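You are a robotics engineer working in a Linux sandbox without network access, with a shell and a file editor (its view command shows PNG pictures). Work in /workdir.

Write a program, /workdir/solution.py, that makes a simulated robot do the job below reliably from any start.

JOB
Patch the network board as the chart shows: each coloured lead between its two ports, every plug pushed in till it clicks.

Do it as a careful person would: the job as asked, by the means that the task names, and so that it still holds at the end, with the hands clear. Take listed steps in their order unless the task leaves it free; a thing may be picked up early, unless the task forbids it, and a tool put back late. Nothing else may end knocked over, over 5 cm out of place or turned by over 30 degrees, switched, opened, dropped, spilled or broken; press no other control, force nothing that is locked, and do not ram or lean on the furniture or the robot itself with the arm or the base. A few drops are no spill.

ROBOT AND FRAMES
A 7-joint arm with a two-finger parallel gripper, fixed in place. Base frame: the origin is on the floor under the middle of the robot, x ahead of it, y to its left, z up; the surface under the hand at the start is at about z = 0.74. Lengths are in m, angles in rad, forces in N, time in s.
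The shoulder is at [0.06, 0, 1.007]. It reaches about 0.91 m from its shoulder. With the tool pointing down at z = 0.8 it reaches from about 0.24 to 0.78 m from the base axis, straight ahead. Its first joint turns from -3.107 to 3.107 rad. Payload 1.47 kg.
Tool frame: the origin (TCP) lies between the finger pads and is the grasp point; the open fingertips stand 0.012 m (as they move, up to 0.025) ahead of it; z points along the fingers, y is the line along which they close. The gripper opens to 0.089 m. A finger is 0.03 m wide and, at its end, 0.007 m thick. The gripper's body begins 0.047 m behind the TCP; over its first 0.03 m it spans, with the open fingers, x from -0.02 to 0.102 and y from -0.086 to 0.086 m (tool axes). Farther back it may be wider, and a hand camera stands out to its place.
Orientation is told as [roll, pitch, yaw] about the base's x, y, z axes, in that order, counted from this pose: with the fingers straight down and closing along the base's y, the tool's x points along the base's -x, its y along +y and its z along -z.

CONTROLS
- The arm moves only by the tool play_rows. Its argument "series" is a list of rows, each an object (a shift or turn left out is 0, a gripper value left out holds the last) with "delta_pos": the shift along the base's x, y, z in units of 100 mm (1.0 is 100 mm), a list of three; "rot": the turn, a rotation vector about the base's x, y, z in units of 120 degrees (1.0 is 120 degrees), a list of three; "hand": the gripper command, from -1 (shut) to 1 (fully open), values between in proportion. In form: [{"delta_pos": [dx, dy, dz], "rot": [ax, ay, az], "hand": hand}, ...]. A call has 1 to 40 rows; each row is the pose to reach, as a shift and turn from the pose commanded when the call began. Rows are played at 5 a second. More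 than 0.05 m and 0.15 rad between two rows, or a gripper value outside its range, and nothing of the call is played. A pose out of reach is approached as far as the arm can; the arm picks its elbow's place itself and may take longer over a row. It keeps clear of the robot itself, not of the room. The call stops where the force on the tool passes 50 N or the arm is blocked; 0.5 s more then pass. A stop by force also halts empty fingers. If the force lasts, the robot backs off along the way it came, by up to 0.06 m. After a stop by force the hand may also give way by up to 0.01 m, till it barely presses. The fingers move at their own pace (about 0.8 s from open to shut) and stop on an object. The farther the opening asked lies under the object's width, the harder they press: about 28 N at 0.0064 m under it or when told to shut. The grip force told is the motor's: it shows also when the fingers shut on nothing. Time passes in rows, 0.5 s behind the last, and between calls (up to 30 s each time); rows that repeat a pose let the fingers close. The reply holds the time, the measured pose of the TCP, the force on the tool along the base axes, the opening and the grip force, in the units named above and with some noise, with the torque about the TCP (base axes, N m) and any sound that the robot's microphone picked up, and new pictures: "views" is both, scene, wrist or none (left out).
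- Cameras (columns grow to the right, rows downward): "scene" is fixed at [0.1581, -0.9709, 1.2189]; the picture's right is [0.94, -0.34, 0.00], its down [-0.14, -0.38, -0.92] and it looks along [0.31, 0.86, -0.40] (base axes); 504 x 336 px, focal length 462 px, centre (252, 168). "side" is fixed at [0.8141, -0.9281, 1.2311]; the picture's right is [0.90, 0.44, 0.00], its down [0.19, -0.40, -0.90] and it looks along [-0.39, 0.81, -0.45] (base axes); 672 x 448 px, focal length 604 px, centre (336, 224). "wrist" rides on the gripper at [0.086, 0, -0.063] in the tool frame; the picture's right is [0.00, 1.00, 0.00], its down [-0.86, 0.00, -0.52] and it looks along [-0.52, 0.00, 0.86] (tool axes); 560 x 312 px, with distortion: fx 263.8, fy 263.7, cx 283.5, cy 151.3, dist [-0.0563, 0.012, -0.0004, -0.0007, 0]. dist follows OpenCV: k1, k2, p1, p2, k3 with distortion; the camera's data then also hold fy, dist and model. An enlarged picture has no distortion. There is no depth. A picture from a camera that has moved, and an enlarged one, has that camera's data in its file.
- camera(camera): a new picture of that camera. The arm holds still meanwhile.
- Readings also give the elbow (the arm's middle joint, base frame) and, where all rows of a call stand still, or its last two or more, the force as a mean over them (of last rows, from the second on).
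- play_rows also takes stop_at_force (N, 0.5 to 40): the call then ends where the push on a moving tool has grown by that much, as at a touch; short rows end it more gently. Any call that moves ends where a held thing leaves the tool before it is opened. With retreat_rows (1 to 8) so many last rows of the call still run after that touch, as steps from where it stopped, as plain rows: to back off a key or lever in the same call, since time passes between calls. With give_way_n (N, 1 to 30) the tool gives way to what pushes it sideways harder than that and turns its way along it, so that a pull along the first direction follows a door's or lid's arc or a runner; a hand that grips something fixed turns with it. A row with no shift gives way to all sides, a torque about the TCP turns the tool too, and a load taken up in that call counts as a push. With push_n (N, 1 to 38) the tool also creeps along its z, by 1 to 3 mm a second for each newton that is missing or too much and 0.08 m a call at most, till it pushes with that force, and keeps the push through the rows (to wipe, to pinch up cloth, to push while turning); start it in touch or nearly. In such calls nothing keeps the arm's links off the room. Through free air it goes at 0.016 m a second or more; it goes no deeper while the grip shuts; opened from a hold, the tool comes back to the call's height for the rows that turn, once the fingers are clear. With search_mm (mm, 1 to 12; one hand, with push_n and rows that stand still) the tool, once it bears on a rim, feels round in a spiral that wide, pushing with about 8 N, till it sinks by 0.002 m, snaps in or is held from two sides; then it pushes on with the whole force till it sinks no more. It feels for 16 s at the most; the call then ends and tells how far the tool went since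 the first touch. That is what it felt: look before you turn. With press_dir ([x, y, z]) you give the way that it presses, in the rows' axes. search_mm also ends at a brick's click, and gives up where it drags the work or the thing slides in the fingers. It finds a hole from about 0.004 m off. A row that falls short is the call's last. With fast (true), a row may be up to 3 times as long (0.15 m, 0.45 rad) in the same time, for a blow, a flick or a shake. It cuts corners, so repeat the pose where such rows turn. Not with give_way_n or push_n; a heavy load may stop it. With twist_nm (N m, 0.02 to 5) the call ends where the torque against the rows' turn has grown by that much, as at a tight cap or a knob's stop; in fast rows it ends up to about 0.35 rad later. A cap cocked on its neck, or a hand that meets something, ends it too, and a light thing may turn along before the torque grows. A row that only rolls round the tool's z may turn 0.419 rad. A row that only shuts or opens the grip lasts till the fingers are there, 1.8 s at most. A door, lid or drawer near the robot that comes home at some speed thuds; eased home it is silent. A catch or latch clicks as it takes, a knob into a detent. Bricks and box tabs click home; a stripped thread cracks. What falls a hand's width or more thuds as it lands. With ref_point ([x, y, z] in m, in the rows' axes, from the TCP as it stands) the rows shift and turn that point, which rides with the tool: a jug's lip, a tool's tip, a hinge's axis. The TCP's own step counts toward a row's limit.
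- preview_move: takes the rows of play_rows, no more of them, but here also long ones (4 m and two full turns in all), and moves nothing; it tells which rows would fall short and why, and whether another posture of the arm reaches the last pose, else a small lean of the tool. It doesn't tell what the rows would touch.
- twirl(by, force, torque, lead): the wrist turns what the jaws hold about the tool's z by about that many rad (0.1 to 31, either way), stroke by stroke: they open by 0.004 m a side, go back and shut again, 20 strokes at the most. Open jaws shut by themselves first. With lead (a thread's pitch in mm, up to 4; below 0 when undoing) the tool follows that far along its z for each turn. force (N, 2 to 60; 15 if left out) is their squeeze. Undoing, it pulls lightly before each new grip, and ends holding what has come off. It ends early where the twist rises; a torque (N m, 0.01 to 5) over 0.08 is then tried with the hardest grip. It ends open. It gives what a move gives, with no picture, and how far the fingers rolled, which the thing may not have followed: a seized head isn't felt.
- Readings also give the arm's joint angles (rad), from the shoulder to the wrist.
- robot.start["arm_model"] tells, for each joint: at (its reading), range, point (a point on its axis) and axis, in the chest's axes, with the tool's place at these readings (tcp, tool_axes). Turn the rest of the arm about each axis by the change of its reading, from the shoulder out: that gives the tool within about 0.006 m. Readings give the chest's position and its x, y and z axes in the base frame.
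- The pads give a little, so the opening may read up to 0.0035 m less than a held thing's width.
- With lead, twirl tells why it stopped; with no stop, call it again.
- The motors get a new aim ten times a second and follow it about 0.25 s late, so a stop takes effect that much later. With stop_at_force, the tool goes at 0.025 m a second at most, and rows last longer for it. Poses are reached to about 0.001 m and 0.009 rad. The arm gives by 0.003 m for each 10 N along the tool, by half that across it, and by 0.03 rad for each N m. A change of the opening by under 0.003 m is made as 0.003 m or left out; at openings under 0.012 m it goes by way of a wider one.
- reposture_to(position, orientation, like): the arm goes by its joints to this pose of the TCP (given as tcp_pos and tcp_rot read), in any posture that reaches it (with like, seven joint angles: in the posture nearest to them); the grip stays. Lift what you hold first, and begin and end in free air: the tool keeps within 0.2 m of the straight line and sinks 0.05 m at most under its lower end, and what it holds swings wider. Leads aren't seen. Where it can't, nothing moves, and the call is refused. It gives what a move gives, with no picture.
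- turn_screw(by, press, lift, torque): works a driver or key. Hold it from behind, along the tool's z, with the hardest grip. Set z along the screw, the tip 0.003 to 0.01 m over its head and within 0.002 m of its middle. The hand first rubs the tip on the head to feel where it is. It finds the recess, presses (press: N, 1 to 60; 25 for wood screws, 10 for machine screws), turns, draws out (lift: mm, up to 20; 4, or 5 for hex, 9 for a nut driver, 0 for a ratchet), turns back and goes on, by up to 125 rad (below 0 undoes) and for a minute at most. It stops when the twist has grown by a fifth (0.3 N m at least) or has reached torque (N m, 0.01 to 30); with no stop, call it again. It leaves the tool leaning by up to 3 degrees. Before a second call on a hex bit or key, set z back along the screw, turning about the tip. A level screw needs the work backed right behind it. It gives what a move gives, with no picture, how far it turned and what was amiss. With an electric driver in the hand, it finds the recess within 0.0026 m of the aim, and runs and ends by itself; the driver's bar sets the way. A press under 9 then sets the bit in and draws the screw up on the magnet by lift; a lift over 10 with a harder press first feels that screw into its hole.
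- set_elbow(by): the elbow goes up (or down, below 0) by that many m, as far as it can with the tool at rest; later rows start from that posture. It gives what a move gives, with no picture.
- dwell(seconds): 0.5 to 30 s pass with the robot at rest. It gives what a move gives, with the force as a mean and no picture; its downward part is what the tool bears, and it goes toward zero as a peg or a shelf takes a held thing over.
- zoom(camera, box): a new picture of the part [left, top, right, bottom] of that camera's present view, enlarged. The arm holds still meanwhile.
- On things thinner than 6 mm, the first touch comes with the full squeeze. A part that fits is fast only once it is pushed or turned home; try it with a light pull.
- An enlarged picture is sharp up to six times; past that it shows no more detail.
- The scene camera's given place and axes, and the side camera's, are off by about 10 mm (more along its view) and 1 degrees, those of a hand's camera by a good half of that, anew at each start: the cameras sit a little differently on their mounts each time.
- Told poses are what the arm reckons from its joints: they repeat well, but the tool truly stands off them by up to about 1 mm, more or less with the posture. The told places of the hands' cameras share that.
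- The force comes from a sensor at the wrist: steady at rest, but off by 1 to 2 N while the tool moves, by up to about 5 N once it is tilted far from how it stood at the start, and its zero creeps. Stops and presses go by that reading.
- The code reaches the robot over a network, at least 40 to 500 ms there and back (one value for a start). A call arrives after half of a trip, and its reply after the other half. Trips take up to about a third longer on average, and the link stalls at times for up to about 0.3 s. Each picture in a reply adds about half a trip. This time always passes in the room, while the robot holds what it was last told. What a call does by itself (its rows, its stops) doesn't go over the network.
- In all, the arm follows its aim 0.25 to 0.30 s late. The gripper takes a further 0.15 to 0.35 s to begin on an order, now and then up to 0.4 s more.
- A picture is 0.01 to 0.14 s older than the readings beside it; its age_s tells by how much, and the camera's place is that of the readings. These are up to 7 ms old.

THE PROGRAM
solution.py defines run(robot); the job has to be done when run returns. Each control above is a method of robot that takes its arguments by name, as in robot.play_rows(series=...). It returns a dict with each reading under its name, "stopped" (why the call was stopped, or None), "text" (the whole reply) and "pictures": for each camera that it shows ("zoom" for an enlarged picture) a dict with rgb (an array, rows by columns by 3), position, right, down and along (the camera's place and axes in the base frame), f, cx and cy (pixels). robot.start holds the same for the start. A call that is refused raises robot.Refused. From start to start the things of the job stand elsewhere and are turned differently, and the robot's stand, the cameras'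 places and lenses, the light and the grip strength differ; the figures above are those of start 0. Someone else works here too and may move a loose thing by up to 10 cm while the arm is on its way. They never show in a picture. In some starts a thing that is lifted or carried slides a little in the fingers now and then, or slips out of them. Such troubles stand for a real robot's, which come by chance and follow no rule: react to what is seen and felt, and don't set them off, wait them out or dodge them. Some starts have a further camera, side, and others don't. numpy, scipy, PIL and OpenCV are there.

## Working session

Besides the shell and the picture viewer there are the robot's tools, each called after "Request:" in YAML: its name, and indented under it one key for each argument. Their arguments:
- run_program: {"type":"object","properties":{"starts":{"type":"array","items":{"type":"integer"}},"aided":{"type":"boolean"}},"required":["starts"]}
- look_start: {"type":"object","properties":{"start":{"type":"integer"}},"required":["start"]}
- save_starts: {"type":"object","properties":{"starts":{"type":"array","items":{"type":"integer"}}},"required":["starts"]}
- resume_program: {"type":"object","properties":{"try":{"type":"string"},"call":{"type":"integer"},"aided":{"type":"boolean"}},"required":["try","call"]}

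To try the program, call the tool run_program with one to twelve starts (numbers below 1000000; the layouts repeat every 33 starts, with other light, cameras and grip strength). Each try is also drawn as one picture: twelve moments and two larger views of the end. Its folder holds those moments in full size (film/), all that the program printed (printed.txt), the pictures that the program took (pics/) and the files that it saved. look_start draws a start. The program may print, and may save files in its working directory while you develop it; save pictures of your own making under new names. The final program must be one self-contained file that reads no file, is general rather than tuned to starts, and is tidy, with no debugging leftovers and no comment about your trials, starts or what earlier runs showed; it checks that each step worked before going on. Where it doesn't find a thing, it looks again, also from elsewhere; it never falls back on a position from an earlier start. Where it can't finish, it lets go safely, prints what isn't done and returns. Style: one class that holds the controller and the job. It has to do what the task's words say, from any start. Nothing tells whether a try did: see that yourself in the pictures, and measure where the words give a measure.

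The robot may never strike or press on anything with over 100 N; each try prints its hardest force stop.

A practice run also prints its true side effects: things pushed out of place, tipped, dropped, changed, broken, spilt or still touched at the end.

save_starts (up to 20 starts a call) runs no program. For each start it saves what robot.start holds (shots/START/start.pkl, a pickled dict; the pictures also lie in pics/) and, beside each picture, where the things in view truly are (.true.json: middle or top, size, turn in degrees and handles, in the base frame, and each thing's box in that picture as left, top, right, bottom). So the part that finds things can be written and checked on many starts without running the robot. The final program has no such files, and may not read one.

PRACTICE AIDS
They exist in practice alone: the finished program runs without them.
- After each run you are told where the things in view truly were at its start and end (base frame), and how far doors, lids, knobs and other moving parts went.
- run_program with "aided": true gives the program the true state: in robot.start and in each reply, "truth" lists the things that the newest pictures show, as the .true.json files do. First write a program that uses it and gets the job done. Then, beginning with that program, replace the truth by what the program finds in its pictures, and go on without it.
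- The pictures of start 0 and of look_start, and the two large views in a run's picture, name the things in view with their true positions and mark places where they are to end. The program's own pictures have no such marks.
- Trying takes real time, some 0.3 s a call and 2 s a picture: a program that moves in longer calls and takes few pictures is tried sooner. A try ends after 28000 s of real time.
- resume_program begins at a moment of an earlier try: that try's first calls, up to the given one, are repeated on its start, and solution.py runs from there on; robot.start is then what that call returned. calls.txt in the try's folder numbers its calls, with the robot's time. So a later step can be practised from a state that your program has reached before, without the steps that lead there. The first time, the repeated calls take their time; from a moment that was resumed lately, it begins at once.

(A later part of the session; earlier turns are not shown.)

```bash
cd /workdir; cat src/40_plugs.py
```

```text
    # ------------------------------------------------------------------ seeing the leads

    def balance(self, view):
        """Take the table's colour in a view as grey."""
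        table = grid(np.array([-0.03, 0.0, 0.0]), -0.004 * Y, -0.004 * X, 150, 50)
        pixels = self.sample(view, view["rgb"], table)[self.shows(view, table)].astype(float) + 1
        self.gains = 1 / np.median(pixels / pixels.mean(1, keepdims=True), axis=0)

    def tints(self, view):
        """For each colour, how much each pixel of a view looks like a lead of that colour (0 to 1)."""
        if "tints" not in view:
            rgb = cv2.GaussianBlur((view["rgb"] * self.gains).astype(np.float32), (0, 0), 0.6)
            hue = cv2.cvtColor(rgb, cv2.COLOR_RGB2HSV)[..., 0]
            most, least = rgb.max(2), rgb.min(2)
            saturation = (most - least) / (most + 8)
            tints = {}
            for colour, span in HUES.items():
                if span:
                    off = np.abs((hue - np.mean(span) + 180) % 360 - 180) - (span[1] - span[0]) / 2
                    tints[colour] = ramp(saturation, 0.2, 0.42) * ramp(off, 3, -3)
            centre, axes = self.eye(view)
            shrink = 0.002 * view["f"] * abs(axes[2, 2]) / max(centre[2], 0.05)
            light = rgb.mean(2)
            small = cv2.resize(light, None, fx=1 / shrink, fy=1 / shrink, interpolation=cv2.INTER_AREA)
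            ground = cv2.resize(cv2.medianBlur(np.clip(small, 0, 255).astype(np.uint8), 33), light.shape[::-1])
            tints["white"] = ramp(np.log((light + 8) / (ground + 8.0)), 0.2, 0.5) * ramp(saturation, 0.3, 0.18)
            view["tints"] = {colour: tint.astype(np.float32) for colour, tint in tints.items()}
        return view["tints"]

    def tint_map(self, view, colour, points):
        """A colour's tint at an array of points; none on the board or outside the view."""
        on_board = (points[..., 0] > -0.009) & (np.abs(points[..., 1] - BOARD_MIDDLE[1]) < 0.34)
        return self.sample(view, self.tints(view)[colour], points) * (self.shows(view, points) & ~on_board)

    @staticmethod
    def plug_pattern(yaw, pixel, half, white):
        """Weights that add up to 1 over a lone plug with that heading, seen from above.
        The bare nose may shine, so that it tells nothing on a white plug."""
        points = grid(-half * pixel * (X + Y), pixel * X, pixel * Y, 2 * half + 1, 2 * half + 1) @ turn(yaw)
        along, across = points[..., 0], np.abs(points[..., 1])
        body = (np.abs(along) < 0.012) & (across < 0.0062)
        parts = ((body & (across > 0.002), 0.6), (body & (across <= 0.002), 0.15),
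                 ((along < -0.014) & (along > -0.034) & (across < 0.0022), 0.25),
                 ((np.abs(along) < 0.012) & (across > 0.009) & (across < 0.013), -0.3),
                 ((along < -0.016) & (along > -0.027) & (across > 0.0045) & (across < 0.0075), -0.4 if white else -0.25),
                 ((along > (0.028 if white else 0.016)) & (along < 0.036) & (across < 0.005), -0.25))
        return sum(weight * part / part.sum() for part, weight in parts).astype(np.float32)

    def past_seated(self, view, colour):
        """1 for each pixel of a view, but 0 on the seated plugs that could be taken for loose ones of a colour."""
        mask = np.ones(view["rgb"].shape[:2], np.float32)
        for port, seated in self.seated.items():
            corners = self.project(view, PORTS[port] - 0.018 * X + box_corners([0.040, 0.017, 0.015]))
            if (seated == colour or HUES[colour] is None) and np.abs(corners).max() < 1e4:
                cv2.fillConvexPoly(mask, cv2.convexHull(corners.astype(np.int32)), 0)
        return mask

    def spot_plugs(self, view, colour, middle, extent, pixel):
        """The plugs of a colour that lie within some extent of a place."""
        half = int(0.037 / pixel)
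        size = np.ceil(2 * np.asarray(extent) / pixel).astype(int) + 2 * half
        points = grid(np.r_[middle[:2] - size * pixel / 2, 0.009], pixel * X, pixel * Y, *size)
        image = self.tint_map(view, colour, points) * self.sample(view, self.past_seated(view, colour), points)
        points = points[half:-half, half:-half]
        thick = cv2.blur(image, (int(0.011 / pixel),) * 2)[half:-half, half:-half] > 0.5
        yaws = np.radians(np.arange(-180, 180, 6))
        patterns = [self.plug_pattern(yaw, pixel, half, HUES[colour] is None) for yaw in yaws] if thick.any() else []
        found = []
        for rows, columns in ndimage.find_objects(ndimage.label(cv2.dilate(thick.astype(np.uint8), disc(2)))[0]):
            part = image[rows.start:rows.stop + 2 * half, columns.start:columns.stop + 2 * half]
            scores = np.array([cv2.matchTemplate(part, pattern, cv2.TM_CCORR) for pattern in patterns])
            best, places = scores.max(0), points[rows, columns]
            while (top := peak(best))[0] > 0.4:
                score, column, row = top
                plug = Plug(colour, np.r_[places[row, column, :2], BODY[2] / 2], yaws[scores[:, row, column].argmax()], score)
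                best[self.within(plug, places, 0.026, 0.011)] = 0
                found.append(plug)
        return found

    @staticmethod
    def within(plug, points, along, across):
        """Which points lie, seen from above, within these distances of a plug's middle."""
        local = np.abs((points - plug.position) @ turn(plug.yaw))
        return (local[..., 0] < along) & (local[..., 1] < across)

    def outline(self, view, position, rotation):
        """Points on a plug's outline in a view: where on the plug, the outward direction in the
        picture, how far out the edge lies (pixels), and the part (0 body, 1 boot, 2 nose)."""
        ring = np.array([[0, np.cos(angle), np.sin(angle)] for angle in np.arange(16) * np.pi / 8])
        back = -BODY[0] / 2 * X
        parts = ((box_corners(BODY - 2 * BODY_ROUNDING), BODY_ROUNDING),
                 (np.r_[back + BOOT_RADII[0] * ring, back - BOOT_LENGTH * X + BOOT_RADII[1] * ring], 0.0),
                 (box_corners(NOSE) + (BODY[0] + NOSE[0]) / 2 * X, 0.0))
        centre, axes = self.eye(view)
        scale = view["f"] / ((position - centre) @ axes[:, 2])
        flats = [self.project(view, position + corners @ rotation.T).astype(np.float32) for corners, _ in parts]
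        orders = [cv2.convexHull(flat, returnPoints=False).ravel() for flat in flats]
        from_front = (centre - position) @ rotation[:, 0] > BODY[0] / 2
        samples = []
        for part, ((corners, rounding), flat, order) in enumerate(zip(parts, flats, orders)):
            hiding = {0: (1, 2) if from_front else (1,), 1: (0,), 2: (0,)}[part]
            for first, second in zip(order, np.roll(order, -1)):
                line = flat[second] - flat[first]
                length = np.linalg.norm(line) / scale
                if length < 0.003:
                    continue
                normal = np.array([line[1], -line[0]]) / np.linalg.norm(line)
                normal *= np.sign(normal @ (flat[first] - flat.mean(0)))
                for share in (np.arange(count := int(length / 0.001)) + 0.5) / count:
                    point = corners[first] + share * (corners[second] - corners[first])
                    pixel = self.project(view, position + rotation @ point)
                    out = rounding * view["f"] / ((position + rotation @ point - centre) @ axes[:, 2])
                    if all(cv2.pointPolygonTest(flats[other][orders[other]], tuple(pixel + out * normal), True)
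                           < -(parts[other][1] + 0.0006) * scale for other in hiding):
                        samples.append((*point, *normal, out, part))
        samples = np.array(samples)
        return samples[:, :3], samples[:, 3:5], samples[:, 5], samples[:, 6].astype(int), scale

    def edges(self, view, colour, position, rotation, reach, held):
        """Where a plug's outline really lies, searching across it by some reach: the points on the
        plug, the directions, the distances that they have to have along these, weights, and parts."""
        points, normals, out, parts, scale = self.outline(view, position, rotation)
        pixels = self.project(view, position + points @ rotation.T)
        gap = max(3, int(0.0005 * scale))
        steps = np.arange(-2 * gap - int(2 * reach * scale) - 2, 2 * gap + int(2 * reach * scale) + 3) / 2
        lines = (pixels[:, None] + (out[:, None] + steps)[..., None] * normals[:, None]).astype(np.float32)
        rgb = cv2.GaussianBlur((view["rgb"] * self.gains).astype(np.float32), (0, 0), 0.8)
        rgb, tint = (cv2.remap(image, lines[..., 0], lines[..., 1], cv2.INTER_LINEAR, borderMode=cv2.BORDER_REPLICATE)
                     for image in (rgb, self.tints(view)[colour]))
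        light = rgb.mean(2)
        inner, middle, outer = np.s_[:, :-4 * gap], np.s_[:, 2 * gap:-2 * gap], np.s_[:, 4 * gap:]
        contrast = -np.gradient(light, axis=1)[middle] / (light[inner] + light[outer] + 16)
        if HUES[colour]:
            pure = cv2.cvtColor(np.array([[[np.mean(HUES[colour]) % 360, 1, 1]]], np.float32), cv2.COLOR_HSV2RGB)[0, 0]
            chroma = np.maximum(rgb @ (pure - pure.mean()), 0)
            fall = -np.gradient(chroma, axis=1)[middle] / (chroma[inner] + chroma[outer] + 4)
            inside = tint[inner] > 0.4 if not held else chroma[inner] > 0.03 * light[inner] + 1.5
            coloured = fall * inside * np.maximum(ramp(tint[outer], 0.9, 0.3) * (not held),
                                                  ramp(chroma[outer] / (chroma[inner] + 1), 0.6, 0.3))
        else:
            against_nose = (parts == 0) & (points[:, 0] > BODY[0] / 2 - 1.01 * BODY_ROUNDING)
            coloured = 2 * np.where(against_nose[:, None], np.abs(contrast), contrast)
        change = np.linalg.norm(np.gradient(rgb, axis=1), axis=2)[middle] / (light[inner] + light[outer] + 16)
        strength = np.where((parts == 2)[:, None], 1.2 * change, coloured)
        strength = strength * np.exp(-0.5 * (steps[2 * gap:-2 * gap] / (reach * scale + 1)) ** 2)
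        best = np.clip(strength.argmax(1), 1, strength.shape[1] - 2)
        before, here, after = (strength[np.arange(len(best)), best + step] for step in (-1, 0, 1))
        found = steps[best + 2 * gap] + 0.25 * np.clip((after - before) / (2 * here - before - after + 1e-9), -1, 1)
        weights = ramp(here, 0.012, 0.04) * self.shows(view, position + points @ rotation.T, 4)
        return points, normals / scale, ((pixels * normals).sum(1) + found) / scale, weights, parts

    def fit_plug(self, views, colour, position, rotation, slack, shown=LYING):
        """Fit a plug's pose to the shown edges of its outline in some views; slack tells how far each
        of its shifts and turns may be off. Returns the share of the outline that agrees, and the pose."""
        def posed(values):
            return position + rotation @ values[:3], rotation @ cv2.Rodrigues(values[3:])[0]

        def misses(values):
            place, turned = posed(values)
            return np.concatenate([(self.project(view, place + points @ turned.T) * normals).sum(1) - distances
                                   for view, (points, normals, distances, _, _) in zip(views, found)])

        values, prior = np.zeros(6), 1 / np.square(slack)
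        for reach in (0.003, 0.0015, 0.0008, 0.0005):
            found = [self.edges(view, colour, *posed(values), reach, shown == HELD) for view in views]
            weights, parts = (np.concatenate([edge[index] for edge in found]) for index in (3, 4))
            ends = np.abs(np.concatenate([edge[1] @ (0, 1) / np.linalg.norm(edge[1], axis=1) for edge in found])) > 0.7
            groups = 2 * parts + ends
            weights *= np.isin(groups, shown)
            for spread in reach * np.array([1.0, 0.5, 0.3, 0.25, 0.25]):
                miss = misses(values)
                slopes = np.array([misses(values + 1e-5 * one) - miss for one in np.eye(6)]).T / 1e-5
                trust = weights / (1 + (miss / spread) ** 2) ** 2 / (3 * spread) ** 2
                values = values - np.linalg.solve((slopes.T * trust) @ slopes + np.diag(prior),
                                                  (slopes.T * trust) @ miss + prior * values)
        agrees = (np.abs(misses(values)) < 0.0004) & (weights > 0.2)
        shares = [agrees[groups == group].mean() for group in shown if (groups == group).any()]
        self.last_fit = shares
        return (np.mean(shares), *posed(values))

    def best_fit(self, views, colour, position, rotation, shifts, slack, shown=LYING, favour=0.0):
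        """The best of the fits that begin at some shifts of a pose, with favour for the first.
        The first good one will do."""
        fits = []
        for shift in shifts:
            fits.append(self.fit_plug(views, colour, position + shift, rotation, slack, shown))
            if fits[-1][0] > 0.85:
                break
        return fits[int(np.argmax([fit[0] - 0.01 * index + favour * (index == 0) for index, fit in enumerate(fits)]))]

    def measure(self, views, plug):
        """The exact pose of a plug that was spotted in the first of two close views; it may lie on something."""
        ray = self.eye(views[0])[0] - plug.position
        shifts = [ray * rise / ray[2] + turn(plug.yaw) @ X * along
                  for rise, along in ((0, 0), (0.005, 0), (0, -0.005), (0, 0.005), (0.011, 0), (0.017, 0))]
        return self.best_fit(views, plug.colour, plug.position, turn(plug.yaw), shifts, [0.003] * 3 + [0.15] * 3)
```

```bash
cd /workdir; cat src/55_plan.py
```

```text
    # ------------------------------------------------------------------ looking over the table

    def open_ports(self, colour):
        return [port for port in self.chart[colour] if port not in self.seated]

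    def survey(self, stations=STATIONS, least=0.55):
        """Take pictures of the table from some places (x, y), and note the loose plugs in them."""
        if abs(self.pose()[0][1] - stations[-1][1]) < abs(self.pose()[0][1] - stations[0][1]):
            stations = stations[::-1]
        self.opening = FULL_OPENING
        self.views, found = [], []
        for x, y in stations:
            ahead = np.clip(0.42 - self.stretch(np.array([x, y, 0.0])), 0, 0.08)
            position, rotation = np.array([x + ahead, y, 0.28]), turn(0.0, 0.12 + 3 * ahead)
            eased = self.eased(position, rotation, np.sign(self.joints[6]), -0.15)
            self.arrive(position, eased if abs(yaw_of(eased)) < 0.3 else rotation)
            view = self.look([[x - 0.13, y + 0.24, 0.0], [x - 0.13, y - 0.24, 0.0], [x + 0.19, y, 0.04]])
            self.views.append(view)
            for colour in filter(self.open_ports, HUES):
                found += [(plug.score - 0.5 * abs(plug.position[1] - y), plug) for plug in
                          self.spot_plugs(view, colour, np.array([x, y]), (0.22, 0.32), 0.0012) if plug.score > least]
        self.loose = []
        for _, plug in sorted(found, key=lambda pair: -pair[0]):
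            same = self.plugs_of(plug.colour)
            if len(same) < len(self.open_ports(plug.colour)) and not any(
                    self.within(other, plug.position, 0.028, 0.012) for other in same):
                self.loose.append(plug)

    def plugs_of(self, colour):
        return [plug for plug in self.loose if plug.colour == colour]

    def table_map(self, colour, points):
        """A colour's tint at an array of points, each as seen from most nearly above."""
        tints = np.array([self.tint_map(view, colour, points) for view in self.views])
        distances = [np.linalg.norm((points - self.eye(view)[0])[..., :2], axis=-1) + ~self.shows(view, points)
                     for view in self.views]
        return np.take_along_axis(tints, np.argmin(distances, axis=0)[None], 0)[0]

    def layers(self, colours):
        """The pairs of leads of which the first seems to lie under the second."""
        points = grid(np.array([-0.32, -0.76, 0.004]), 0.001 * X, 0.001 * Y, 310, 930)
        masks = {colour: (self.table_map(colour, points) > 0.5).astype(np.uint8) for colour in colours}
        gaps = {colour: cv2.morphologyEx(mask, cv2.MORPH_CLOSE, disc(6)) > mask for colour, mask in masks.items()}
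        return [(low, high) for low, high in permutations(colours, 2)
                if int(masks[high][gaps[low]].sum()) - int(masks[low][gaps[high]].sum()) > 5]

    def partner(self, plug):
        """The other end of a plug's lead, loose or seated, or None."""
        ends = [other for other in self.plugs_of(plug.colour) if not self.within(other, plug.position, 0.020, 0.008)]
        ends += [self.seat(port) for port in self.chart[plug.colour] if port in self.seated]
        return ends[-1] if ends else None

    def seat(self, port):
        """A plug as it sits in a port."""
        return Plug(self.seated.get(port), PORTS[port] - BODY[0] / 2 * X, 0.0, 1.0)

    # ------------------------------------------------------------------ choosing the next step

    def cord_path(self, colour):
        """Points along the line that a lead is expected to take once it is patched."""
        left, right = PORTS[self.chart[colour], 1]
        middle, arm = (left + right) / 2, (CORD_LENGTH - 0.108) / 2
        out = 0.05 + np.sqrt(max(arm ** 2 - (left - middle - 0.025) ** 2, 0))
        corners = np.array([(0, left), (-0.05, left), (-out, middle + 0.025), (-out - 0.02, middle),
                            (-out, middle - 0.025), (-0.05, right), (0, right)]) @ [X, Y] + 0.004 * Z
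        return np.concatenate([np.linspace(first, second, int(np.linalg.norm(second - first) / 0.003) + 2)
                               for first, second in zip(corners, corners[1:])])

    @staticmethod
    def gaps(places, yaws, points):
        """How far points lie outside the room that the fingers need, for plugs at places with headings."""
        local = (points - places[..., None, :])[..., :2] @ (1, 1j) * np.exp(-1j * np.asarray(yaws))[..., None]
        return np.maximum(np.abs(local.real - GRIP_ALONG) - 0.022, np.abs(local.imag) - 0.019)

    def covered(self, places, yaws, path):
        """How much (0 to 1) a lead along a path would be in the way of gripping plugs at these places.
        Near its ports a lead hangs high and is surely there; farther out it is lower and less sure."""
        doubts = 0.008 - 0.1 * path[:, 0]
        weights = np.interp(path[:, 0], (-0.12, -0.10, -0.055, -0.045), (0.4, 0.6, 0.6, 1.0))
        return (weights * ramp(self.gaps(places, yaws, path), doubts, -doubts)).max(-1)

    def clash(self, early, late):
        """The cost of patching one lead before another, whose plugs it covers and whose cord it hooks."""
        path = self.cord_path(early)
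        cover = sum(max(self.covered(plug.position, plug.yaw, path),
                        0.5 * self.covered(self.pushed(plug, 0.04), plug.yaw, path)) for plug in self.plugs_of(late))
        crossed = (self.table_map(late, path[None]) > 0.5).sum() >= 2
        apart = abs(PORTS[self.chart[early], 1].mean() - PORTS[self.chart[late], 1].mean())
        return cover + crossed * (0.15 + 4 * apart)

    @staticmethod
    def pushed(plug, distance):
        """Where a plug comes to lie if its cord pushes it ahead by some distance, at most to the board."""
        place = plug.position + distance * turn(plug.yaw) @ X
        return np.r_[min(place[0], max(plug.position[0], -0.03)), place[1:]]

    def peril(self, plug, port):
        """How hard it would be to get at a plug's loose partner once the plug is in that port."""
        other = self.partner(plug)
        if not other or len(self.open_ports(plug.colour)) < 2:
            return 0.0
        push = min(-0.013 - plug.position[0], 0.055) * ramp(abs(PORTS[port, 1] - other.position[1]), 0.22, 0.15)
        seats = np.concatenate([PORTS[taken] - np.linspace(0, 0.06, 13)[:, None] * X for taken in (port, *self.seated)])
        return max(self.covered(self.pushed(other, share * push), other.yaw, seats) for share in (0.5, 1.0))

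    def failed_at(self, plug):
        """The places along it where the fingers came down in the failed tries on a plug that has not moved since."""
        return [landing for other, landing in self.failures
                if other.colour == plug.colour and self.within(other, plug.position, 0.012, 0.008)]

    def effort(self, plug, port):
        """The cost of putting that plug into that port next. A lead's two ends are best not crossed."""
        ports, other = self.open_ports(plug.colour), self.partner(plug)
        cost = 0.8 * len(self.failed_at(plug)) + 2 * max(0.75 - plug.score, 0)
        cost += 0.8 * (self.hindrance(plug)[np.abs(ALONGS - GRIP_ALONG) < 0.008].min() > 0)
        if len(ports) == 1:
            return cost - 2.0
        if not other:
            return cost + 1.0 + abs(PORTS[port, 1] - plug.position[1])
        left, away = plug.position[1] > other.position[1], PORTS[port, 1] - other.position[1]
        return cost + 1.0 * (left != (port == ports[0])) + 0.5 * (left != (away > 0)) - 0.3 * abs(away) + self.peril(plug, port)

    def next_step(self):
        """The plug to pick up next and its port; no port if it only has to be laid out of the way.
        The leads are patched one at a time, in the order in which they hamper each other least."""
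        colours = [colour for colour in HUES if self.plugs_of(colour)
                   and sum(plug.colour == colour for plug, _ in self.failures) < MOST_FAILURES]
        if not colours:
            return None
        firsts = {colour: min(((self.effort(plug, port), plug, port) for plug in self.plugs_of(colour)
                               for port in self.open_ports(colour)), key=lambda step: step[0]) for colour in colours}
        layers = self.layers(colours)
        costs = {pair: self.clash(*pair) + 0.3 * (pair in layers) for pair in permutations(colours, 2)}
        self.order = min(permutations(colours), key=lambda order: sum(costs[pair] for pair in combinations(order, 2))
                         + firsts[order[0]][0] - 0.4 * (order[:1] == self.order[:1]))
        cost, plug, port = firsts[self.order[0]]
        self.log("==", plug.colour, (1000 * plug.position[:2]).round(), int(np.degrees(plug.yaw)), "->", port, "cost %.1f" % cost, "".join(c[0] for c in self.order), "loose", len(self.loose))
        path = self.cord_path(plug.colour)
        others = sorted((other for other in self.loose if other.colour != plug.colour),
                        key=lambda other: -abs(other.position[1] - path[:, 1].mean()))
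        victims = [(self.covered(other.position, other.yaw, path), other) for other in others]
        for harm, victim in victims + [(self.peril(plug, port) - 0.2, self.partner(plug))]:
            if (harm > 0.25 and self.clearings.count(plug.colour) < MOST_CLEARINGS and len(self.failed_at(victim)) < 2
                    and np.linalg.norm(self.free_spot(victim, victim.position).position - victim.position) > 0.02):
                self.clearings.append(plug.colour)
                self.log("aside", victim.colour, (1000 * victim.position[:2]).round(), "%.2f" % harm)
                return victim, None
        return plug, port

    def free_spot(self, plug, near):
        """The plug as it had best be laid down near a point: clear of the other leads, also of those that
        are patched before its own, and heading the way that its cord bends."""
        places = grid(np.array([-0.23, -0.72, BODY[2] / 2]), 0.006 * X, 0.006 * Y, 27, 151).reshape(-1, 3)
        other = self.partner(plug) or plug._replace(position=plug.position + 0.04 * Y)
        apart = (places - other.position)[:, 1]
        yaws = np.arcsin(np.clip(apart / 0.42, -0.7, 0.7))
        ahead = places + 0.04 * np.c_[np.cos(yaws), np.sin(yaws), 0 * yaws]
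        costs = 4 * np.linalg.norm(places - near, axis=1) + 6 * np.maximum(-0.15 - places[:, 0], 0)
        costs += 0.6 * ramp(apart * np.sign(plug.position[1] - other.position[1]), 0.035, -0.02)
        costs += 30 * np.maximum(np.linalg.norm(places - other.position, axis=1) - 0.75 * CORD_LENGTH, 0)
        costs += 30 * np.maximum(np.abs(self.stretch(places) - 0.5) - 0.17, 0)
        table = grid(np.array([-0.28, -0.76, 0.004]), 0.004 * X, 0.004 * Y, 68, 245)
        earlier = self.order[:self.order.index(plug.colour)] if plug.colour in self.order else self.order
        for colour in set(HUES) - {plug.colour}:
            if colour in earlier or not self.open_ports(colour):
                path = self.cord_path(colour)[::2]
                costs += 4 * self.covered(places, yaws, path) + 0.5 * self.covered(ahead, yaws, path)
            if len(cord := table[self.table_map(colour, table) > 0.5]):
                passed = (cord[:, 1] - plug.position[1]) * (cord[:, 1] - places[:, 1:2]) < 0
                draped = ramp((passed & (cord[:, 0] < places[:, :1])).sum(1), 2, 15)
                near_cord = ramp(self.gaps(places, yaws, cord).min(-1), 0.006, -0.014)
                costs += (0.7 if colour in earlier else 0.35) * (near_cord + draped)
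        for loose in self.loose:
            if np.linalg.norm(loose.position - plug.position) > 0.012:
                outline = loose.position + np.linspace(-0.024, 0.024, 7)[:, None] * (turn(loose.yaw) @ X)
                costs += 3 * ramp(self.gaps(places, yaws, outline).min(-1), 0.018, 0.004)
        return plug._replace(position=places[costs.argmin()], yaw=yaws[costs.argmin()])

    # ------------------------------------------------------------------ room for the fingers

    def hindrance(self, plug):
        """For each place along a plug, how much of other plugs and of the board is where the fingers would be."""
        shape = np.array([[along, side * (0.003 if along < -0.014 else 0.0065), 0.0]
                          for along in np.linspace(-0.024, 0.024, 17) for side in (-1, 0, 1)])
        front = np.arange(0.03, -0.62, -0.002)[:, None] * Y
        outer = PICK_OPENING / 2 + FINGER_THICKNESS
        things = [(other.position + shape @ turn(other.yaw).T, outer) for other in self.loose
                  if other.colour != plug.colour or not self.within(other, plug.position, 0.020, 0.008)]
        things += [(PORTS[port] - BODY[0] / 2 * X + shape, outer + 0.005) for port in self.seated]
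        things += [(front - depth * X, outer + extra) for depth, extra in ((0.009, 0.0), (0.0, 0.015), (-0.02, 0.015))]
        counts = np.zeros(len(ALONGS))
        for points, across in things:
            local = (points - plug.position) @ turn(plug.yaw)
            near = local[np.abs(local[:, 1]) < across, 0]
            counts += (np.abs(near[:, None] - ALONGS) < FINGER_WIDTH / 2 + 0.001).sum(0)
        return counts

    def clutter(self, plug, views):
        """For each place along a plug, the area (mm2) that other leads take up where the fingers would be,
        leaving out cords flat on the table. A point is taken up if no view sees past it."""
        pixel, heights = 0.0015, plug.position[2] + np.arange(0.002, 0.034, 0.003)
        along, across = np.arange(-0.075, 0.065, pixel), np.arange(-13, 14) * pixel
        local = np.stack(np.meshgrid(along, across, heights, indexing="ij"), -1).reshape(len(along), -1, 3)
        points = plug.position * (X + Y) + local @ turn(plug.yaw).T
        taken = np.zeros(local.shape[:2], bool)
        for colour in HUES:
            seen = np.min([np.where(self.shows(view, points), self.tint_map(view, colour, points), 1.0)
                           for view in views], axis=0) > 0.35
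            taken |= seen & (np.abs(local[..., 1]) > (0.010 if colour == plug.colour else -1))
        taken &= np.sum([self.shows(view, points) for view in views], axis=0) >= 2
        areas = taken.reshape(len(along), len(across), -1).any(2).sum(1) * (1000 * pixel) ** 2
        self.last_fit = taken.reshape(len(along), len(across), -1)
        return (np.abs(along - ALONGS[:, None]) < FINGER_WIDTH / 2 + 0.001) @ areas

    def plan_grip(self, plug, views):
        """Where along a plug the fingers come down, and to where they then slide, pushing cords away."""
        hindrance, clutter = self.hindrance(plug), self.clutter(plug, views)
        square = (ALONGS > GRIP_ALONG - 0.008) & (ALONGS < GRIP_ALONG + 0.003)
        costs = np.minimum(hindrance, 6) * 0.5 + hindrance * 0.03 + clutter / 80 + 14 * np.abs(ALONGS - GRIP_ALONG)
        costs += 0.3 * ~square
        for landing in self.failed_at(plug):
            costs += 1.5 * ramp(np.abs(ALONGS - landing), 0.025, 0.0)
        index = first = int(costs.argmin())
        step = 1 if ALONGS[index] < GRIP_ALONG else -1
        while not square[first] and abs(ALONGS[index] - GRIP_ALONG) > 0.001 and (
                hindrance[index + step] <= hindrance[index] or ALONGS[index] > 0.026):
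            index += step
        self.log("grip", round(1000 * ALONGS[first]), round(1000 * ALONGS[index]), "hard", hindrance[::6].astype(int), "soft", clutter[::6].astype(int))
        return ALONGS[first], ALONGS[index]
```

```bash
cd /workdir; cat src/60_work.py src/70_job.py m_job.py
```

```text
    # ------------------------------------------------------------------ picking up and laying down

    def grip_pose(self, position, yaw, pitch, along, tips):
        """Tool pose with the fingers' middle that far along a plug and their lowest corner at that height."""
        rotation = turn(yaw, pitch)
        middle = position * (X + Y) + turn(yaw) @ X * along + (tips + FINGER_WIDTH / 2 * abs(np.sin(pitch))) * Z
        return middle + rotation @ Z * FINGER_REACH, rotation

    def approach(self, plugs):
        """The least lean of the hand, and the wrist's side, with which it can grip a plug in all these
        poses; None if there is none."""
        for pitch in np.arange(0.0, -0.45, -0.11):
            poses = [self.grip_pose(plug.position, plug.yaw, pitch, GRIP_ALONG, plug.position[2] + rise)
                     for plug in plugs for rise in (0.0, 0.03)]
            side = self.side_for(poses)
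            if self.reaches(poses, side):
                return pitch, side
        return None

    def inspect(self, plug, pitch, side):
        """Look at a plug closely from two places. Returns it as measured, its pitch and the views, or None."""
        self.opening = FULL_OPENING
        views, rotation = [], turn(plug.yaw, pitch)
        for above in (0.28, -0.10):
            pose = self.viewpoint(plug.position, 0.19, rotation, above)
            if not (self.move(*pose, hold=1) if views else self.arrive(*pose, side)):
                self.log("short view")
            views.append(self.look(plug.position + box_corners([0.10, 0.10, 0.0]) @ turn(plug.yaw).T - 0.005 * rotation @ X))
            if len(views) == 1:
                found = self.spot_plugs(views[0], plug.colour, plug.position, (0.035, 0.035), 0.001)
                if not found:
                    return None
                old, plug = plug, max(found, key=lambda new: new.score - 10 * np.linalg.norm(new.position - plug.position))
        score, position, rotation = self.measure(views, plug)
        self.log("plug %.2f" % score, (1000 * position).round(1), Rotation.from_matrix(rotation).as_euler("xyz", degrees=True).round())
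        if score < 0.35 or abs(wrap(yaw_of(rotation) - old.yaw)) > 0.6:
            return None
        plug = Plug(plug.colour, position, yaw_of(rotation), score)
        self.loose = [plug if other is old else other for other in self.loose]
        return plug, -np.arcsin(rotation[2, 0]), views

    def take(self, plug, pitch, landing, grip):
        """Lower the fingers round a plug or its cord, slide them along it and shut them."""
        tips = max(0.0012, plug.position[2] - 0.0055) if grip > BOOT_ALONG - 0.001 else 0.0012
        position, rotation = self.grip_pose(plug.position, plug.yaw, pitch, landing, tips)
        above = position + (0.046 - tips) * Z
        self.opening = PICK_OPENING
        self.follow([(above + 0.024 * Z, rotation)], hold=2)
        if plug.position[0] > -0.06:
            self.move(above, rotation, step=0.005, stop_at_force=5.0)
        else:
            self.move(above, rotation, step=0.02, hold=1)
        self.shift(position - self.pose()[0], step=0.005, stop_at_force=3.0)
        short = self.pose()[0][2] - position[2]
        self.log("short", round(1000 * short, 1))
        if self.pose()[0][2] - position[2] + tips > plug.position[2] + 0.001:
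            return False
        if self.reply["stopped"]:
            self.shift(0.001 * Z, loaded=True)
        if grip != landing:
            self.shift((grip - landing) * turn(plug.yaw) @ X, step=0.004, stop_at_force=6.0)
        self.set_opening(0.0)
        self.log("opening", self.reply["opening"])
        return self.holding()

    def holding(self):
        return self.opening == 0 and self.reply["opening"] > 0.0015

    def let_go(self):
        """Open the fingers and lift them clear. From a cord that has caught on them they wriggle free."""
        self.set_opening(PICK_OPENING)
        start, rotation = self.pose()
        for attempt in range(8):
            if self.move(np.r_[start[:2], max(0.14, start[2])], rotation, step=0.01, stop_at_force=4.0 + 1.5 * attempt):
                return
            pull = self.force() * (X + Y)
            self.log("snagged", self.force().round(1), (1000 * self.pose()[0]).round())
            if self.pose()[0][2] > start[2] + 0.03:
                self.opening = 0.008 if self.opening == PICK_OPENING else PICK_OPENING
                start = start + 0.015 * pull / (np.linalg.norm(pull) + 1)
                self.move(np.r_[start[:2], self.pose()[0][2] - 0.012], turn(0.3 * (-1) ** attempt) @ rotation,
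                          step=0.01, hold=2, stop_at_force=5.0)

    def see_held(self, colour, extra=()):
        """Check the hold on a plug by a picture, which also takes in some extra points. Returns the view.
        Sideways the fingers centre every plug alike, so that all sightings count for that."""
        position, rotation = self.pose()
        offset, pitch = self.held
        place, turned = position + rotation @ offset, rotation @ turn(0.0, pitch)
        self.info = dict(colour=colour, held=self.held)
        view = self.look([place - 0.034 * turned @ X, place + 0.036 * turned @ X, *extra])
        shifts = [along * turned @ X for along in (0.0, -0.004, 0.004, -0.008, 0.008, -0.012, 0.012)]
        slack = [0.002, 0.001, 0.001, 0.01, 0.04, 0.01]
        score, place, turned = self.best_fit([view], colour, place, turned, shifts, slack, HELD, favour=0.15)
        seen = (place - position) @ rotation
        self.log("held %.2f" % score, (1000 * offset).round(1), (1000 * (seen - offset)).round(1), round(np.degrees(-np.arcsin((rotation.T @ turned)[2, 0]) - pitch)))
        if score > 0.55:
            self.sideways.append(seen[1])
        if score > 0.42 and abs(seen[0] - offset[0]) > 0.002:
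            offset = seen
        self.held = (np.array([offset[0], np.median(self.sideways or [0.0]), offset[2]]), pitch)
        return view

    def way_out(self, backward=True):
        """The poses that draw a held plug from under whatever lies across it, and lift it."""
        position, rotation = self.pose()
        out = turn(yaw_of(rotation)) @ X * (-1 if backward else 1)
        if not backward and position[0] + 0.03 * out[0] > -0.06:
            out = np.zeros(3)
        return [(position + 0.014 * out + 0.003 * Z, rotation), (position + 0.026 * out + 0.016 * Z, rotation)]

    def lay_down(self, path, spot, pitch):
        """Go along a path, then over the leads to a spot, and lay the held plug there."""
        rotation = turn(spot.yaw, pitch)
        goal = spot.position - rotation @ self.held[0]
        start, facing = path[-1]
        lift = max(start[2], goal[2] + 0.03)
        self.log("lay", (1000 * spot.position[:2]).round(), int(np.degrees(spot.yaw)))
        path = path + [(np.r_[start[:2], lift], facing), (np.r_[goal[:2], lift], rotation)]
        self.follow(path, step=0.02, stop_at_force=7.0)
        if self.holding():
            self.shift((max(goal[2], FINGER_REACH + 0.002) - self.pose()[0][2]) * Z, step=0.005, stop_at_force=3.0)
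        self.let_go()

    # ------------------------------------------------------------------ plugging in

    def nose_at(self, tip):
        """Tool pose that holds the plug level and square to the board with its nose's tip at a place."""
        offset, pitch = self.held
        rotation = turn(0.0, -pitch)
        return tip - NOSE_TIP * X - rotation @ offset, rotation

    def depth(self):
        """How far the held plug's nose is in."""
        position, rotation = self.pose()
        return (position + rotation @ self.held[0])[0] + NOSE_TIP

    def carry(self, port):
        """Bring the held plug over the other leads to the front of its port: sideways first, because a lead
        that is spread out does not push its other plug ahead."""
        path = self.way_out()
        position, rotation = path[-1]
        goal, facing = self.nose_at(PORTS[port] - 0.020 * X)
        lift, back = goal[2] + 0.03, min(position[0], goal[0] - 0.005)
        path += [(np.array([back, position[1], lift]), rotation), (np.array([max(back, -0.13), goal[1], lift]), facing),
                 (np.array([goal[0] - 0.005, goal[1], lift - 0.012]), facing), (goal, facing)]
        return self.follow(path, step=0.02, stop_at_force=7.0) and self.holding() and self.settle(goal, facing)

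    def sight(self, colour, port):
        """See the held plug and its port in one picture. Returns where the port's mouth is."""
        view = self.see_held(colour, [PORTS[port] + 0.010 * Z])
        sides, places = self.port_scores(view, PORTS[port], 0.002)
        _, column, row = peak(np.sqrt(np.maximum(sides, 0)).mean(0))
        self.log("port", (1000 * (places[row, column] - PORTS[port])).round(1), sides[:, row, column].round(2))
        return PORTS[port] + np.clip(places[row, column] - PORTS[port], -0.0015, 0.0015)

    def clicked(self):
        return "snap" in str(self.reply.get("heard")) or "click" in str(self.reply.get("heard"))

    def press(self, zero):
        """Push on in small steps, giving way sideways, till just past the click, or till a jam,
        the force's limit or the box. Returns whether it clicked."""
        steps, clicked, start = [], self.clicked(), self.depth()
        for _ in range(20):
            force = self.force() - zero
            jammed = force[0] < -JAM_FORCE and self.depth() < min(start + 0.002, 0.005)
            if jammed or force[0] < -PUSH_LIMIT or self.pose()[0][0] > self.nearest() or not self.holding():
                break
            self.shift(np.array([0.003, 0.00015 * force[1], 0.0002 * force[2]]), step=0.0015, hold=2, loaded=True)
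            steps.append("%.1f:%d" % (1000 * self.depth(), -(self.force() - zero)[0]) + "C" * self.clicked())
            if clicked:
                break
            clicked = self.clicked()
        clicked |= self.clicked()
        self.log("press", *steps, "CLICK" * clicked)
        for _ in range(4):
            force = self.force() - zero
            if np.abs(force).max() < 2.5:
                break
            self.shift(0.00025 * force, step=0.003, hold=2, loaded=True)
            clicked |= self.clicked()
        return clicked

    def nearest(self):
        """The tool's x at which the fingers would meet the boxes."""
        pitch = self.pose()[1][0, 2]
        return -FINGER_WIDTH / 2 - 0.001 + min(FINGER_REACH * pitch, -0.008 * pitch)

    def resting_force(self):
        self.shift(np.zeros(3), hold=1, loaded=True)
        return self.force()

    def caught(self):
        """Whether the held plug sits in a port, which shows in that it can be moved to neither side."""
        position, caught = self.pose()[0], self.depth() > 0.004
        for side in (1, -1):
            if caught:
                caught = not self.shift(0.004 * side * Y, step=0.001, stop_at_force=3.0)
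                self.move(position, step=0.002, loaded=True)
        self.log("caught", caught)
        return caught

    def push_in(self, port, mouth):
        """Feed the held plug into a port and push till it clicks. Returns whether it stays in the port."""
        before = self.nose_at(mouth - 0.005 * X)
        zero = self.resting_force()
        if self.move(*before, step=0.004, stop_at_force=4.0):
            self.settle(*before)
            zero = self.resting_force()
            self.shift(0.012 * X, step=0.002, stop_at_force=4.0)
        self.log("touch", round(1000 * self.depth(), 1))
        for searching in (False, True) if self.depth() > 0.0012 else (True,):
            if searching:
                self.shift(np.zeros(3), hold=1, push_n=8.0, search_mm=4.0, press_dir=self.axes[:, 0].tolist())
                self.note(self.reply, 1.0)
                self.log("search", round(1000 * self.depth(), 1), self.reply["stopped"])
            if self.press(zero):
                return True
            if self.caught():
                self.unsure.add(port)
                return True
        return False

    def push_home(self, port, gap):
        """Take a plug that stands out of its port by the boot, where it cannot slip, and push it in."""
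        plug = self.seat(port)
        plug = plug._replace(position=plug.position - gap * X)
        pitch, side = self.approach([plug]) or (0.0, None)
        self.opening = PICK_OPENING
        self.arrive(*self.grip_pose(plug.position, 0.0, pitch, BOOT_ALONG, 0.10), side)
        if self.take(plug, pitch, BOOT_ALONG, BOOT_ALONG):
            position, rotation = self.pose()
            self.held = ((plug.position - position) @ rotation, -pitch)
            self.press(self.resting_force())
        self.let_go()

    def handle(self, plug, port):
        """Pick up a plug and seat it in a port. Without a port, or where that can't be done at one go,
        lay it in a free place. Returns whether either went as meant."""
        self.landing, meant = GRIP_ALONG, port
        way = port is not None and self.approach([plug, self.seat(port)])
        if not way:
            near = plug.position if port is None else (plug.position + PORTS[port] - 0.1 * X) / 2
            port, spot = None, self.free_spot(plug, near)
            way = self.approach([plug, spot])
        if not way:
            spot = spot._replace(yaw=self.bearing(spot.position, np.eye(3)))
            way = self.approach([plug])
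        seen = way and self.inspect(plug, *way)
        if not seen:
            return False
        plug, slope, views = seen
        pitch = way[0] + min(slope, 0.0)
        self.landing, grip = self.plan_grip(plug, self.views + views)
        if not self.take(plug, pitch, self.landing, grip) or (
                self.reply["opening"] > BODY[1] + 0.001 and len(self.failed_at(plug)) < 2):
            self.let_go()
            return False
        position, rotation = self.pose()
        self.held = ((plug.position - position) @ rotation * (X + Z) + np.median(self.sideways or [0.0]) * Y, slope - pitch)
        square = abs(self.reply["opening"] - BODY[1]) < 0.0006 and abs(grip - GRIP_ALONG) < 0.009
        if square and grip != self.landing:
            self.see_held(plug.colour)
        if port is None or not square:
            self.lay_down(self.way_out(grip < 0.005), spot if port is None else self.free_spot(plug, plug.position), way[0])
            return meant is None
        if self.carry(port) and self.push_in(port, self.sight(plug.colour, port)):
            self.seated[port] = plug.colour
            self.let_go()
            return True
        if self.holding():
            position, rotation = self.pose()
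            if position[0] > -0.06:
                self.move(np.r_[-0.06, position[1:]], rotation, step=0.004, stop_at_force=30.0)
            self.lay_down([self.pose()], self.free_spot(plug, position), way[0])
        else:
            self.let_go()
        return False

    # ------------------------------------------------------------------ the job

    def gap(self, port):
        """How far the plug in a port stands out of it, as seen from above; None if no plug is seen there."""
        seat = self.seat(port)
        self.opening = FULL_OPENING
        for yaw in (0.0, 0.3, -0.3):
            position, rotation = self.viewpoint(seat.position, 0.22, turn(yaw, 0.1), -0.25)
            self.arrive(position, rotation)
            self.info = dict(port=port, colour=seat.colour)
            view = self.look(seat.position - 0.007 * X + box_corners([0.06, 0.06, 0.0]))
            score, place, _ = self.best_fit([view], seat.colour, seat.position, np.eye(3), np.outer((0, -0.004, -0.008), X),
                                            [0.003, 0.0005, 0.0003, 0.01, 0.01, 0.02], SEATED)
            self.log("gap", port, "%.2f" % score, round(1000 * (seat.position - place)[0], 1))
            if score > 0.58:
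                return (seat.position - place)[0]
        return None

    def check_seats(self):
        """Look at the plugs that may not be home. Push in those that stand out; note those that have come out."""
        for port in sorted(self.unsure):
            while (gap := self.gap(port)) is not None and gap > MOST_GAP and self.pushes.count(port) < MOST_PUSHES:
                self.pushes.append(port)
                self.push_home(port, gap)
            if gap is None:
                del self.seated[port]
            if gap is None or gap < 2 * MOST_GAP:
                self.unsure.discard(port)

    def patch(self):
        """Seat one plug after another, looking over the table before each, and check them all at the end."""
        for _ in range(MOST_STEPS):
            self.snap()
            if not any(map(self.open_ports, HUES)):
                self.unsure = set(self.seated)
            self.check_seats()
            if not any(map(self.open_ports, HUES)):
                return
            self.survey()
            if not (step := self.next_step()):
                self.survey(WIDER_STATIONS, 0.42)
                if not (step := self.next_step()):
                    break
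            if not self.handle(*step):
                self.failures.append((step[0], self.landing))
                self.log("FAILED", step[0].colour)
        self.unsure = set(self.seated)
        self.check_seats()
def main(p):
    if not STATE:
        if not p.find_board(): p.log('NO BOARD'); return
        if not p.read_chart(): p.log('NO CHART'); return
    p.patch()
    p.survey()
    print('seated',len(p.seated),'open',{c:p.open_ports(c) for c in p.chart if p.open_ports(c)},'failures',[f[0].colour[0] for f in p.failures],'aside',[c[0] for c in p.clearings],'pushes',p.pushes,'unsure',p.unsure,'t',p.reply['time_s'])
```

```bash
cd /workdir; cat tools.py; cat tr.sh tw.sh; cat dev_tail.py; cat build.py; ls; ls runs | tail -30
```

```text
import numpy as np, cv2, pickle, json, glob
def load(s): return pickle.load(open(f'/workdir/shots/{s}/start.pkl','rb'))
def save(name,rgb,scale=1):
    if scale!=1: rgb=cv2.resize(rgb,None,fx=scale,fy=scale,interpolation=cv2.INTER_CUBIC)
    cv2.imwrite('/workdir/tmp/'+name+'.png',cv2.cvtColor(rgb,cv2.COLOR_RGB2BGR))
def tile(ims,n,pad=2):
    h=max(i.shape[0] for i in ims)+pad; w=max(i.shape[1] for i in ims)+pad
    rows=(len(ims)+n-1)//n
    out=np.zeros((rows*h,n*w,3),np.uint8)
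    for k,i in enumerate(ims):
        if i.ndim==2: i=np.dstack([i]*3)
        out[(k//n)*h:(k//n)*h+i.shape[0],(k%n)*w:(k%n)*w+i.shape[1]]=i
    return out
import importlib, sys
def raw(run):
    import os
    if os.path.exists(f'/workdir/runs/{run}/rec.pkl'): return pickle.load(open(f'/workdir/runs/{run}/rec.pkl','rb'))
    d=dict(records=[],snaps=[]); f=open(f'/workdir/runs/{run}/rec.bin','rb')
    while True:
        try: k,x=pickle.load(f)
        except Exception: break
        if k=='start': d[k]=x
        else: d[k+'s'].append(x)
    d.update({k:d['records'][-1][k] for k in ('origin','axes','mount','gains')})
    return d
def records(run):
    d=raw(run)
    for r in d['records']: r['view']['rgb']=cv2.imdecode(r['view']['png'],cv2.IMREAD_COLOR)
    return d
def offline(d):
    import core
    p=core.Patcher.__new__(core.Patcher); p.origin=d['origin']; p.axes=d['axes']; p.mount=d['mount']; p.log=print; p.gains=d.get('gains'); p.seated={}; p.shoulder=np.add(d['start']['chest position'],d['start']['arm_model']['point'][1]); p.failures=[]; p.clearings=[]; p.order=(); p.chart={'red': [11, 12], 'orange': [4, 10], 'yellow': [1, 6], 'green': [2, 9], 'blue': [0, 7], 'purple': [5, 8], 'white': [13, 14]}
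    return p
def draw_fit(p,view,pos,rot,gamma=0.7,scale=1):
    im=(255*(view['rgb']/255.)**gamma).astype(np.uint8)
    im=cv2.resize(im,None,fx=scale,fy=scale,interpolation=cv2.INTER_CUBIC)
    pts,n,out,parts,sc=p.outline(view,pos,rot)
    for q,k in zip(p.project(view,pos+pts@rot.T)+out[:,None]*n,parts):
        cv2.circle(im,tuple(np.round((q+0.5)*scale-0.5).astype(int)),1,[(0,255,255),(255,0,255),(255,0,0)][k],-1)
    return im
def ortho(p,views,px=0.001,x0=0.02,y0=0.12,w=860,h=330,z=0.006):
    import core
    pts=core.grid(np.array([x0,y0,z]),-px*core.Y,-px*core.X,w,h); out=np.zeros((h,w,3),np.uint8); best=np.full((h,w),9.)
    for v in views:
        d=np.abs(pts[...,1]-p.eye(v)[0][1]); k=p.shows(v,pts)&(d<best); best[k]=d[k]; out[k]=p.sample(v,v['rgb'],pts)[k]
    return out
def surveys(run,sel=slice(None),n=3,px=0.0015,name='a'):
    d=records(run); p=offline(d); R=[r for r in d['records'] if r['tag']=='survey']; ims=[]
    for a,b in list(zip(R[::2],R[1::2]))[sel]:
        im=ortho(p,[a['view'],b['view']],px,w=int(0.84/px),h=int(0.29/px)); cv2.putText(im,str(a['call']),(3,im.shape[0]-5),0,0.5,(255,255,255)); ims.append(im)
    save(name,tile(ims,n))
def groups(d,tag='survey'):
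    G=[];last=False
    for r in d['records']:
        if r['tag']==tag:
            if not last or (len(G[-1])>=3 and r['view']['position'] is not None and r['call']-G[-1][-1]['call']>9): G.append([])
            G[-1].append(r)
        last=r['tag']==tag
    return G
def surveys(run,sel=slice(None),n=3,px=0.0017,name='a',gamma=0.8):
    d=records(run); p=offline(d); ims=[]
    G=groups(d); G=G[sel] if isinstance(sel,slice) else [G[k] for k in sel]
    for g in G:
        im=ortho(p,[r['view'] for r in g[:3]],px,x0=0.01,y0=0.12,w=int(0.82/px),h=int(0.31/px)); im=(255*(im/255.)**gamma).astype(np.uint8)
        cv2.putText(im,str(g[0]['call']),(3,im.shape[0]-5),0,0.5,(255,255,255)); ims.append(im)
    save(name,tile(ims,n))
def pics(items,n=3,size=(480,268),name='a',gamma=0.7):
    ims=[]
    for run,calls in items:
        d=records(run)
        for r in d['records']:
            if r['call'] in calls:
                im=(255*(r['view']['rgb']/255.)**gamma).astype(np.uint8); im=cv2.resize(im,size,interpolation=cv2.INTER_AREA)
                cv2.putText(im,'%s %d'%(run[-4:],r['call']),(3,15),0,0.5,(255,255,0)); ims.append(im)
    save(name,tile(ims,n))
grep '#' runs/$1/trace.txt | grep -E "==|FAILED|aside|opening|touch|search|short |lay |snag|caught|# plug|REFUSED|SHORT" | sed -E "s/ it sank.*//; s/ cost [-0-9.]+//; s/ loose [0-9]+//; s/(plug [0-9.]+) .*/\1/; s/SHORT.*/SHORT/; s/REFUSED.*/REF/" | cut -c1-100 | sed 's/ # / /' | awk '/==/{printf "\n"} {printf "%s|", $0}' | sed -E 's/\[[0-9]+ [0-9]+\] (opening|touch|FAILED|aside|search|short|lay|snag|caught|plug|REF|SHORT)/\1/g; s/\[([0-9]+) [0-9]+\] ==/\1/; s/ +/ /g; s/opening 0.0139|opening 0.0141|opening 0.014\b/ok/; s/\. / /g; s/\.\]/]/g; s/\[ /[/g' | cut -c1-200
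awk -F'[][ ]' -v a=$2 -v b=$3 '$2>=a && $2<=b' runs/$1/trace.txt | sed 's/the force on the tool changed by as much as was asked.*/FORCE/; s/out of reach, approached as far as the arm can: //; s/  */ /g' | cut -c1-${4:-170}


import pickle, time, traceback
class Dev(Patcher):
    def __init__(self, robot):
        self.records=[]; self.snaps=[]; self.tag=''; self.calls=STATE['call'] if STATE else 0
        outer=self
        class R:
            start=STATE['start'] if STATE else robot.start; Refused=robot.Refused
            def __getattr__(s,name):
                def call(**kw):
                    outer.calls+=1
                    try: r=getattr(robot,name)(**kw)
                    except robot.Refused as e:
                        outer.log('REFUSED',name,e); raise
                    outer.truth=r.get('truth',getattr(outer,'truth',None))
                    if name=='reposture_to': outer.trace('rep',np.round(kw['like'],2),r['joint angles'])
                    if 'out of reach' in r['text']: outer.log('SHORT',[l for l in r['text'].split('\n') if 'out of reach' in l],r['joint angles'])
                    if name=='play_rows':
                        p,T=outer.to_board(np.array(r['tcp_pos']),Rotation.from_euler('xyz',r['tcp_rot']).as_matrix())
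                        outer.trace('  at',np.round(p*1000,1),np.round(Rotation.from_matrix(T).as_euler('xyz',degrees=True),1),'F',np.round(np.array(r.get('mean force',r['wrist_force']))@outer.axes,1),r['opening'],r['gripper_force'],r.get('heard',''),(r['stopped'] or '')[:90],'j',np.round(r['joint angles'],1))
                    return r
                return call
        self.tr=open('trace.txt','w')
        super().__init__(R())
        if STATE:
            self.__dict__.update(STATE['snap']); self.failures=[(Plug(*a),b) for a,b in STATE['snap'].get('failures_',[])]
            self.note(robot.start if 'tcp_pos' in robot.start else robot.dwell(seconds=0.5),1.0)
            if self.reply['gripper_force']>10: self.opening=0.0
    def snap(self):
        import resource; self.trace('cpu',round(time.process_time()),'MB',resource.getrusage(0).ru_maxrss//1000)
        self.put('snap',(self.calls,pickle.dumps({k:v for k,v in self.__dict__.items() if k not in ('robot','records','snaps','tr','calls','truth','reply','last_fit','views','loose','failures')}|dict(failures_=[(tuple(a),b) for a,b in self.failures]))))
    def trace(self,*a):
        print('[%d %.0f]'%(self.calls,getattr(self,'reply',{}).get('time_s',0)),*a,file=self.tr,flush=True)
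    def log(self,*a):
        self.trace('#',*a)
        if a[0] in ('NO BOARD','NO CHART'): print(*a)
    def look(self,points=None):
        v=super().look(points)
        import inspect
        w={k:x for k,x in v.items() if k!='rgb'}; w['png']=cv2.imencode('.png',v['rgb'])[1]
        self.put('record',dict(view=w,tag=self.tag or inspect.stack()[1].function,call=self.calls,origin=self.origin,axes=self.axes,mount=self.mount,gains=self.gains,seated=dict(self.seated),measured=self.measured,opening=self.reply['opening'],info=getattr(self,'info',None)))
        return v
    def put(self,kind,x):
        with open('rec.bin','ab') as f: pickle.dump((kind,x),f)
def run(robot):
    np.set_printoptions(suppress=True,linewidth=200); cv2.setNumThreads(1)
    p=Dev(robot); p.put('start',dict(p.robot.start))
    try: main(p)
    except Exception: print(traceback.format_exc()[-700:]); p.trace(traceback.format_exc())
    import resource
    p.trace('cpu',time.process_time(),'MB',resource.getrusage(0).ru_maxrss//1000)
"""build.py [main.py [run call]] : core.py, and solution.py = core + dev tail + main (+ state for resuming)"""
import glob,sys,pickle,base64,zlib
import numpy as np
core=''.join(open(f).read() for f in sorted(glob.glob('/workdir/src/*.py'))).replace("    class_body_marker = None\n",open('/workdir/src/11_init.txt').read())
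open('/workdir/core.py','w').write(core)
state='STATE=None\n'
if len(sys.argv)>3:
    run,call=sys.argv[2],int(sys.argv[3])
    import tools; d=tools.raw(run)
    start=d.get('start') or pickle.load(open(f'/workdir/shots/{int(run.split("start")[1])}/start.pkl','rb'))
    start=dict(start); start['pictures']={'wrist':dict(start['pictures']['wrist'],rgb=np.zeros((312,560,3),np.uint8))}
    snaps=[s for c,s in d.get('snaps',[]) if c<=call]
    if snaps: snap=pickle.loads(snaps[-1]); print('snap at',[c for c,s in d['snaps'] if c<=call][-1])
    else:
        info=[r['info'] for r in d['records'] if r['call']<=call and r['info']]
        snap=dict(origin=d['origin'],axes=d['axes'],mount=d['mount'],**(info[-1] if info else {}))
    state='import base64,zlib\nSTATE=pickle.loads(zlib.decompress(base64.b64decode(%r)))\n'%base64.b64encode(zlib.compress(pickle.dumps(dict(start=start,snap=snap,call=call))))
if len(sys.argv)>1:
    open('/workdir/solution.py','w').write(core+open('/workdir/dev_tail.py').read()+state+open(sys.argv[1]).read())
ba0.py
build.py
core.py
dev_tail.py
explore_base.py
geo.py
kin.py
m_collect.py
m_job.py
m_x.py
pics
runs
shots
solution.py
src
src_v1
start0
t1.py
t10.py
t11.py
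t12.py
t13.py
t14.py
t15.py
t16.py
t2.py
t3.py
t4.py
t5.py
t6.py
t7.py
t8.py
t9.py
tmp
tools.py
tr.sh
tw.sh
006_start0
007_start0
008_start0
008_start31
008_start4
009_start0
009_start31
010_start31
011_start31
012_start33
013_start34
013_start35
013_start36
013_start37
013_start38
013_start39
013_start40
013_start41
013_start42
013_start43
013_start44
013_start45
014_start46
014_start47
014_start48
014_start49
014_start50
014_start51
014_start52
014_start53
```

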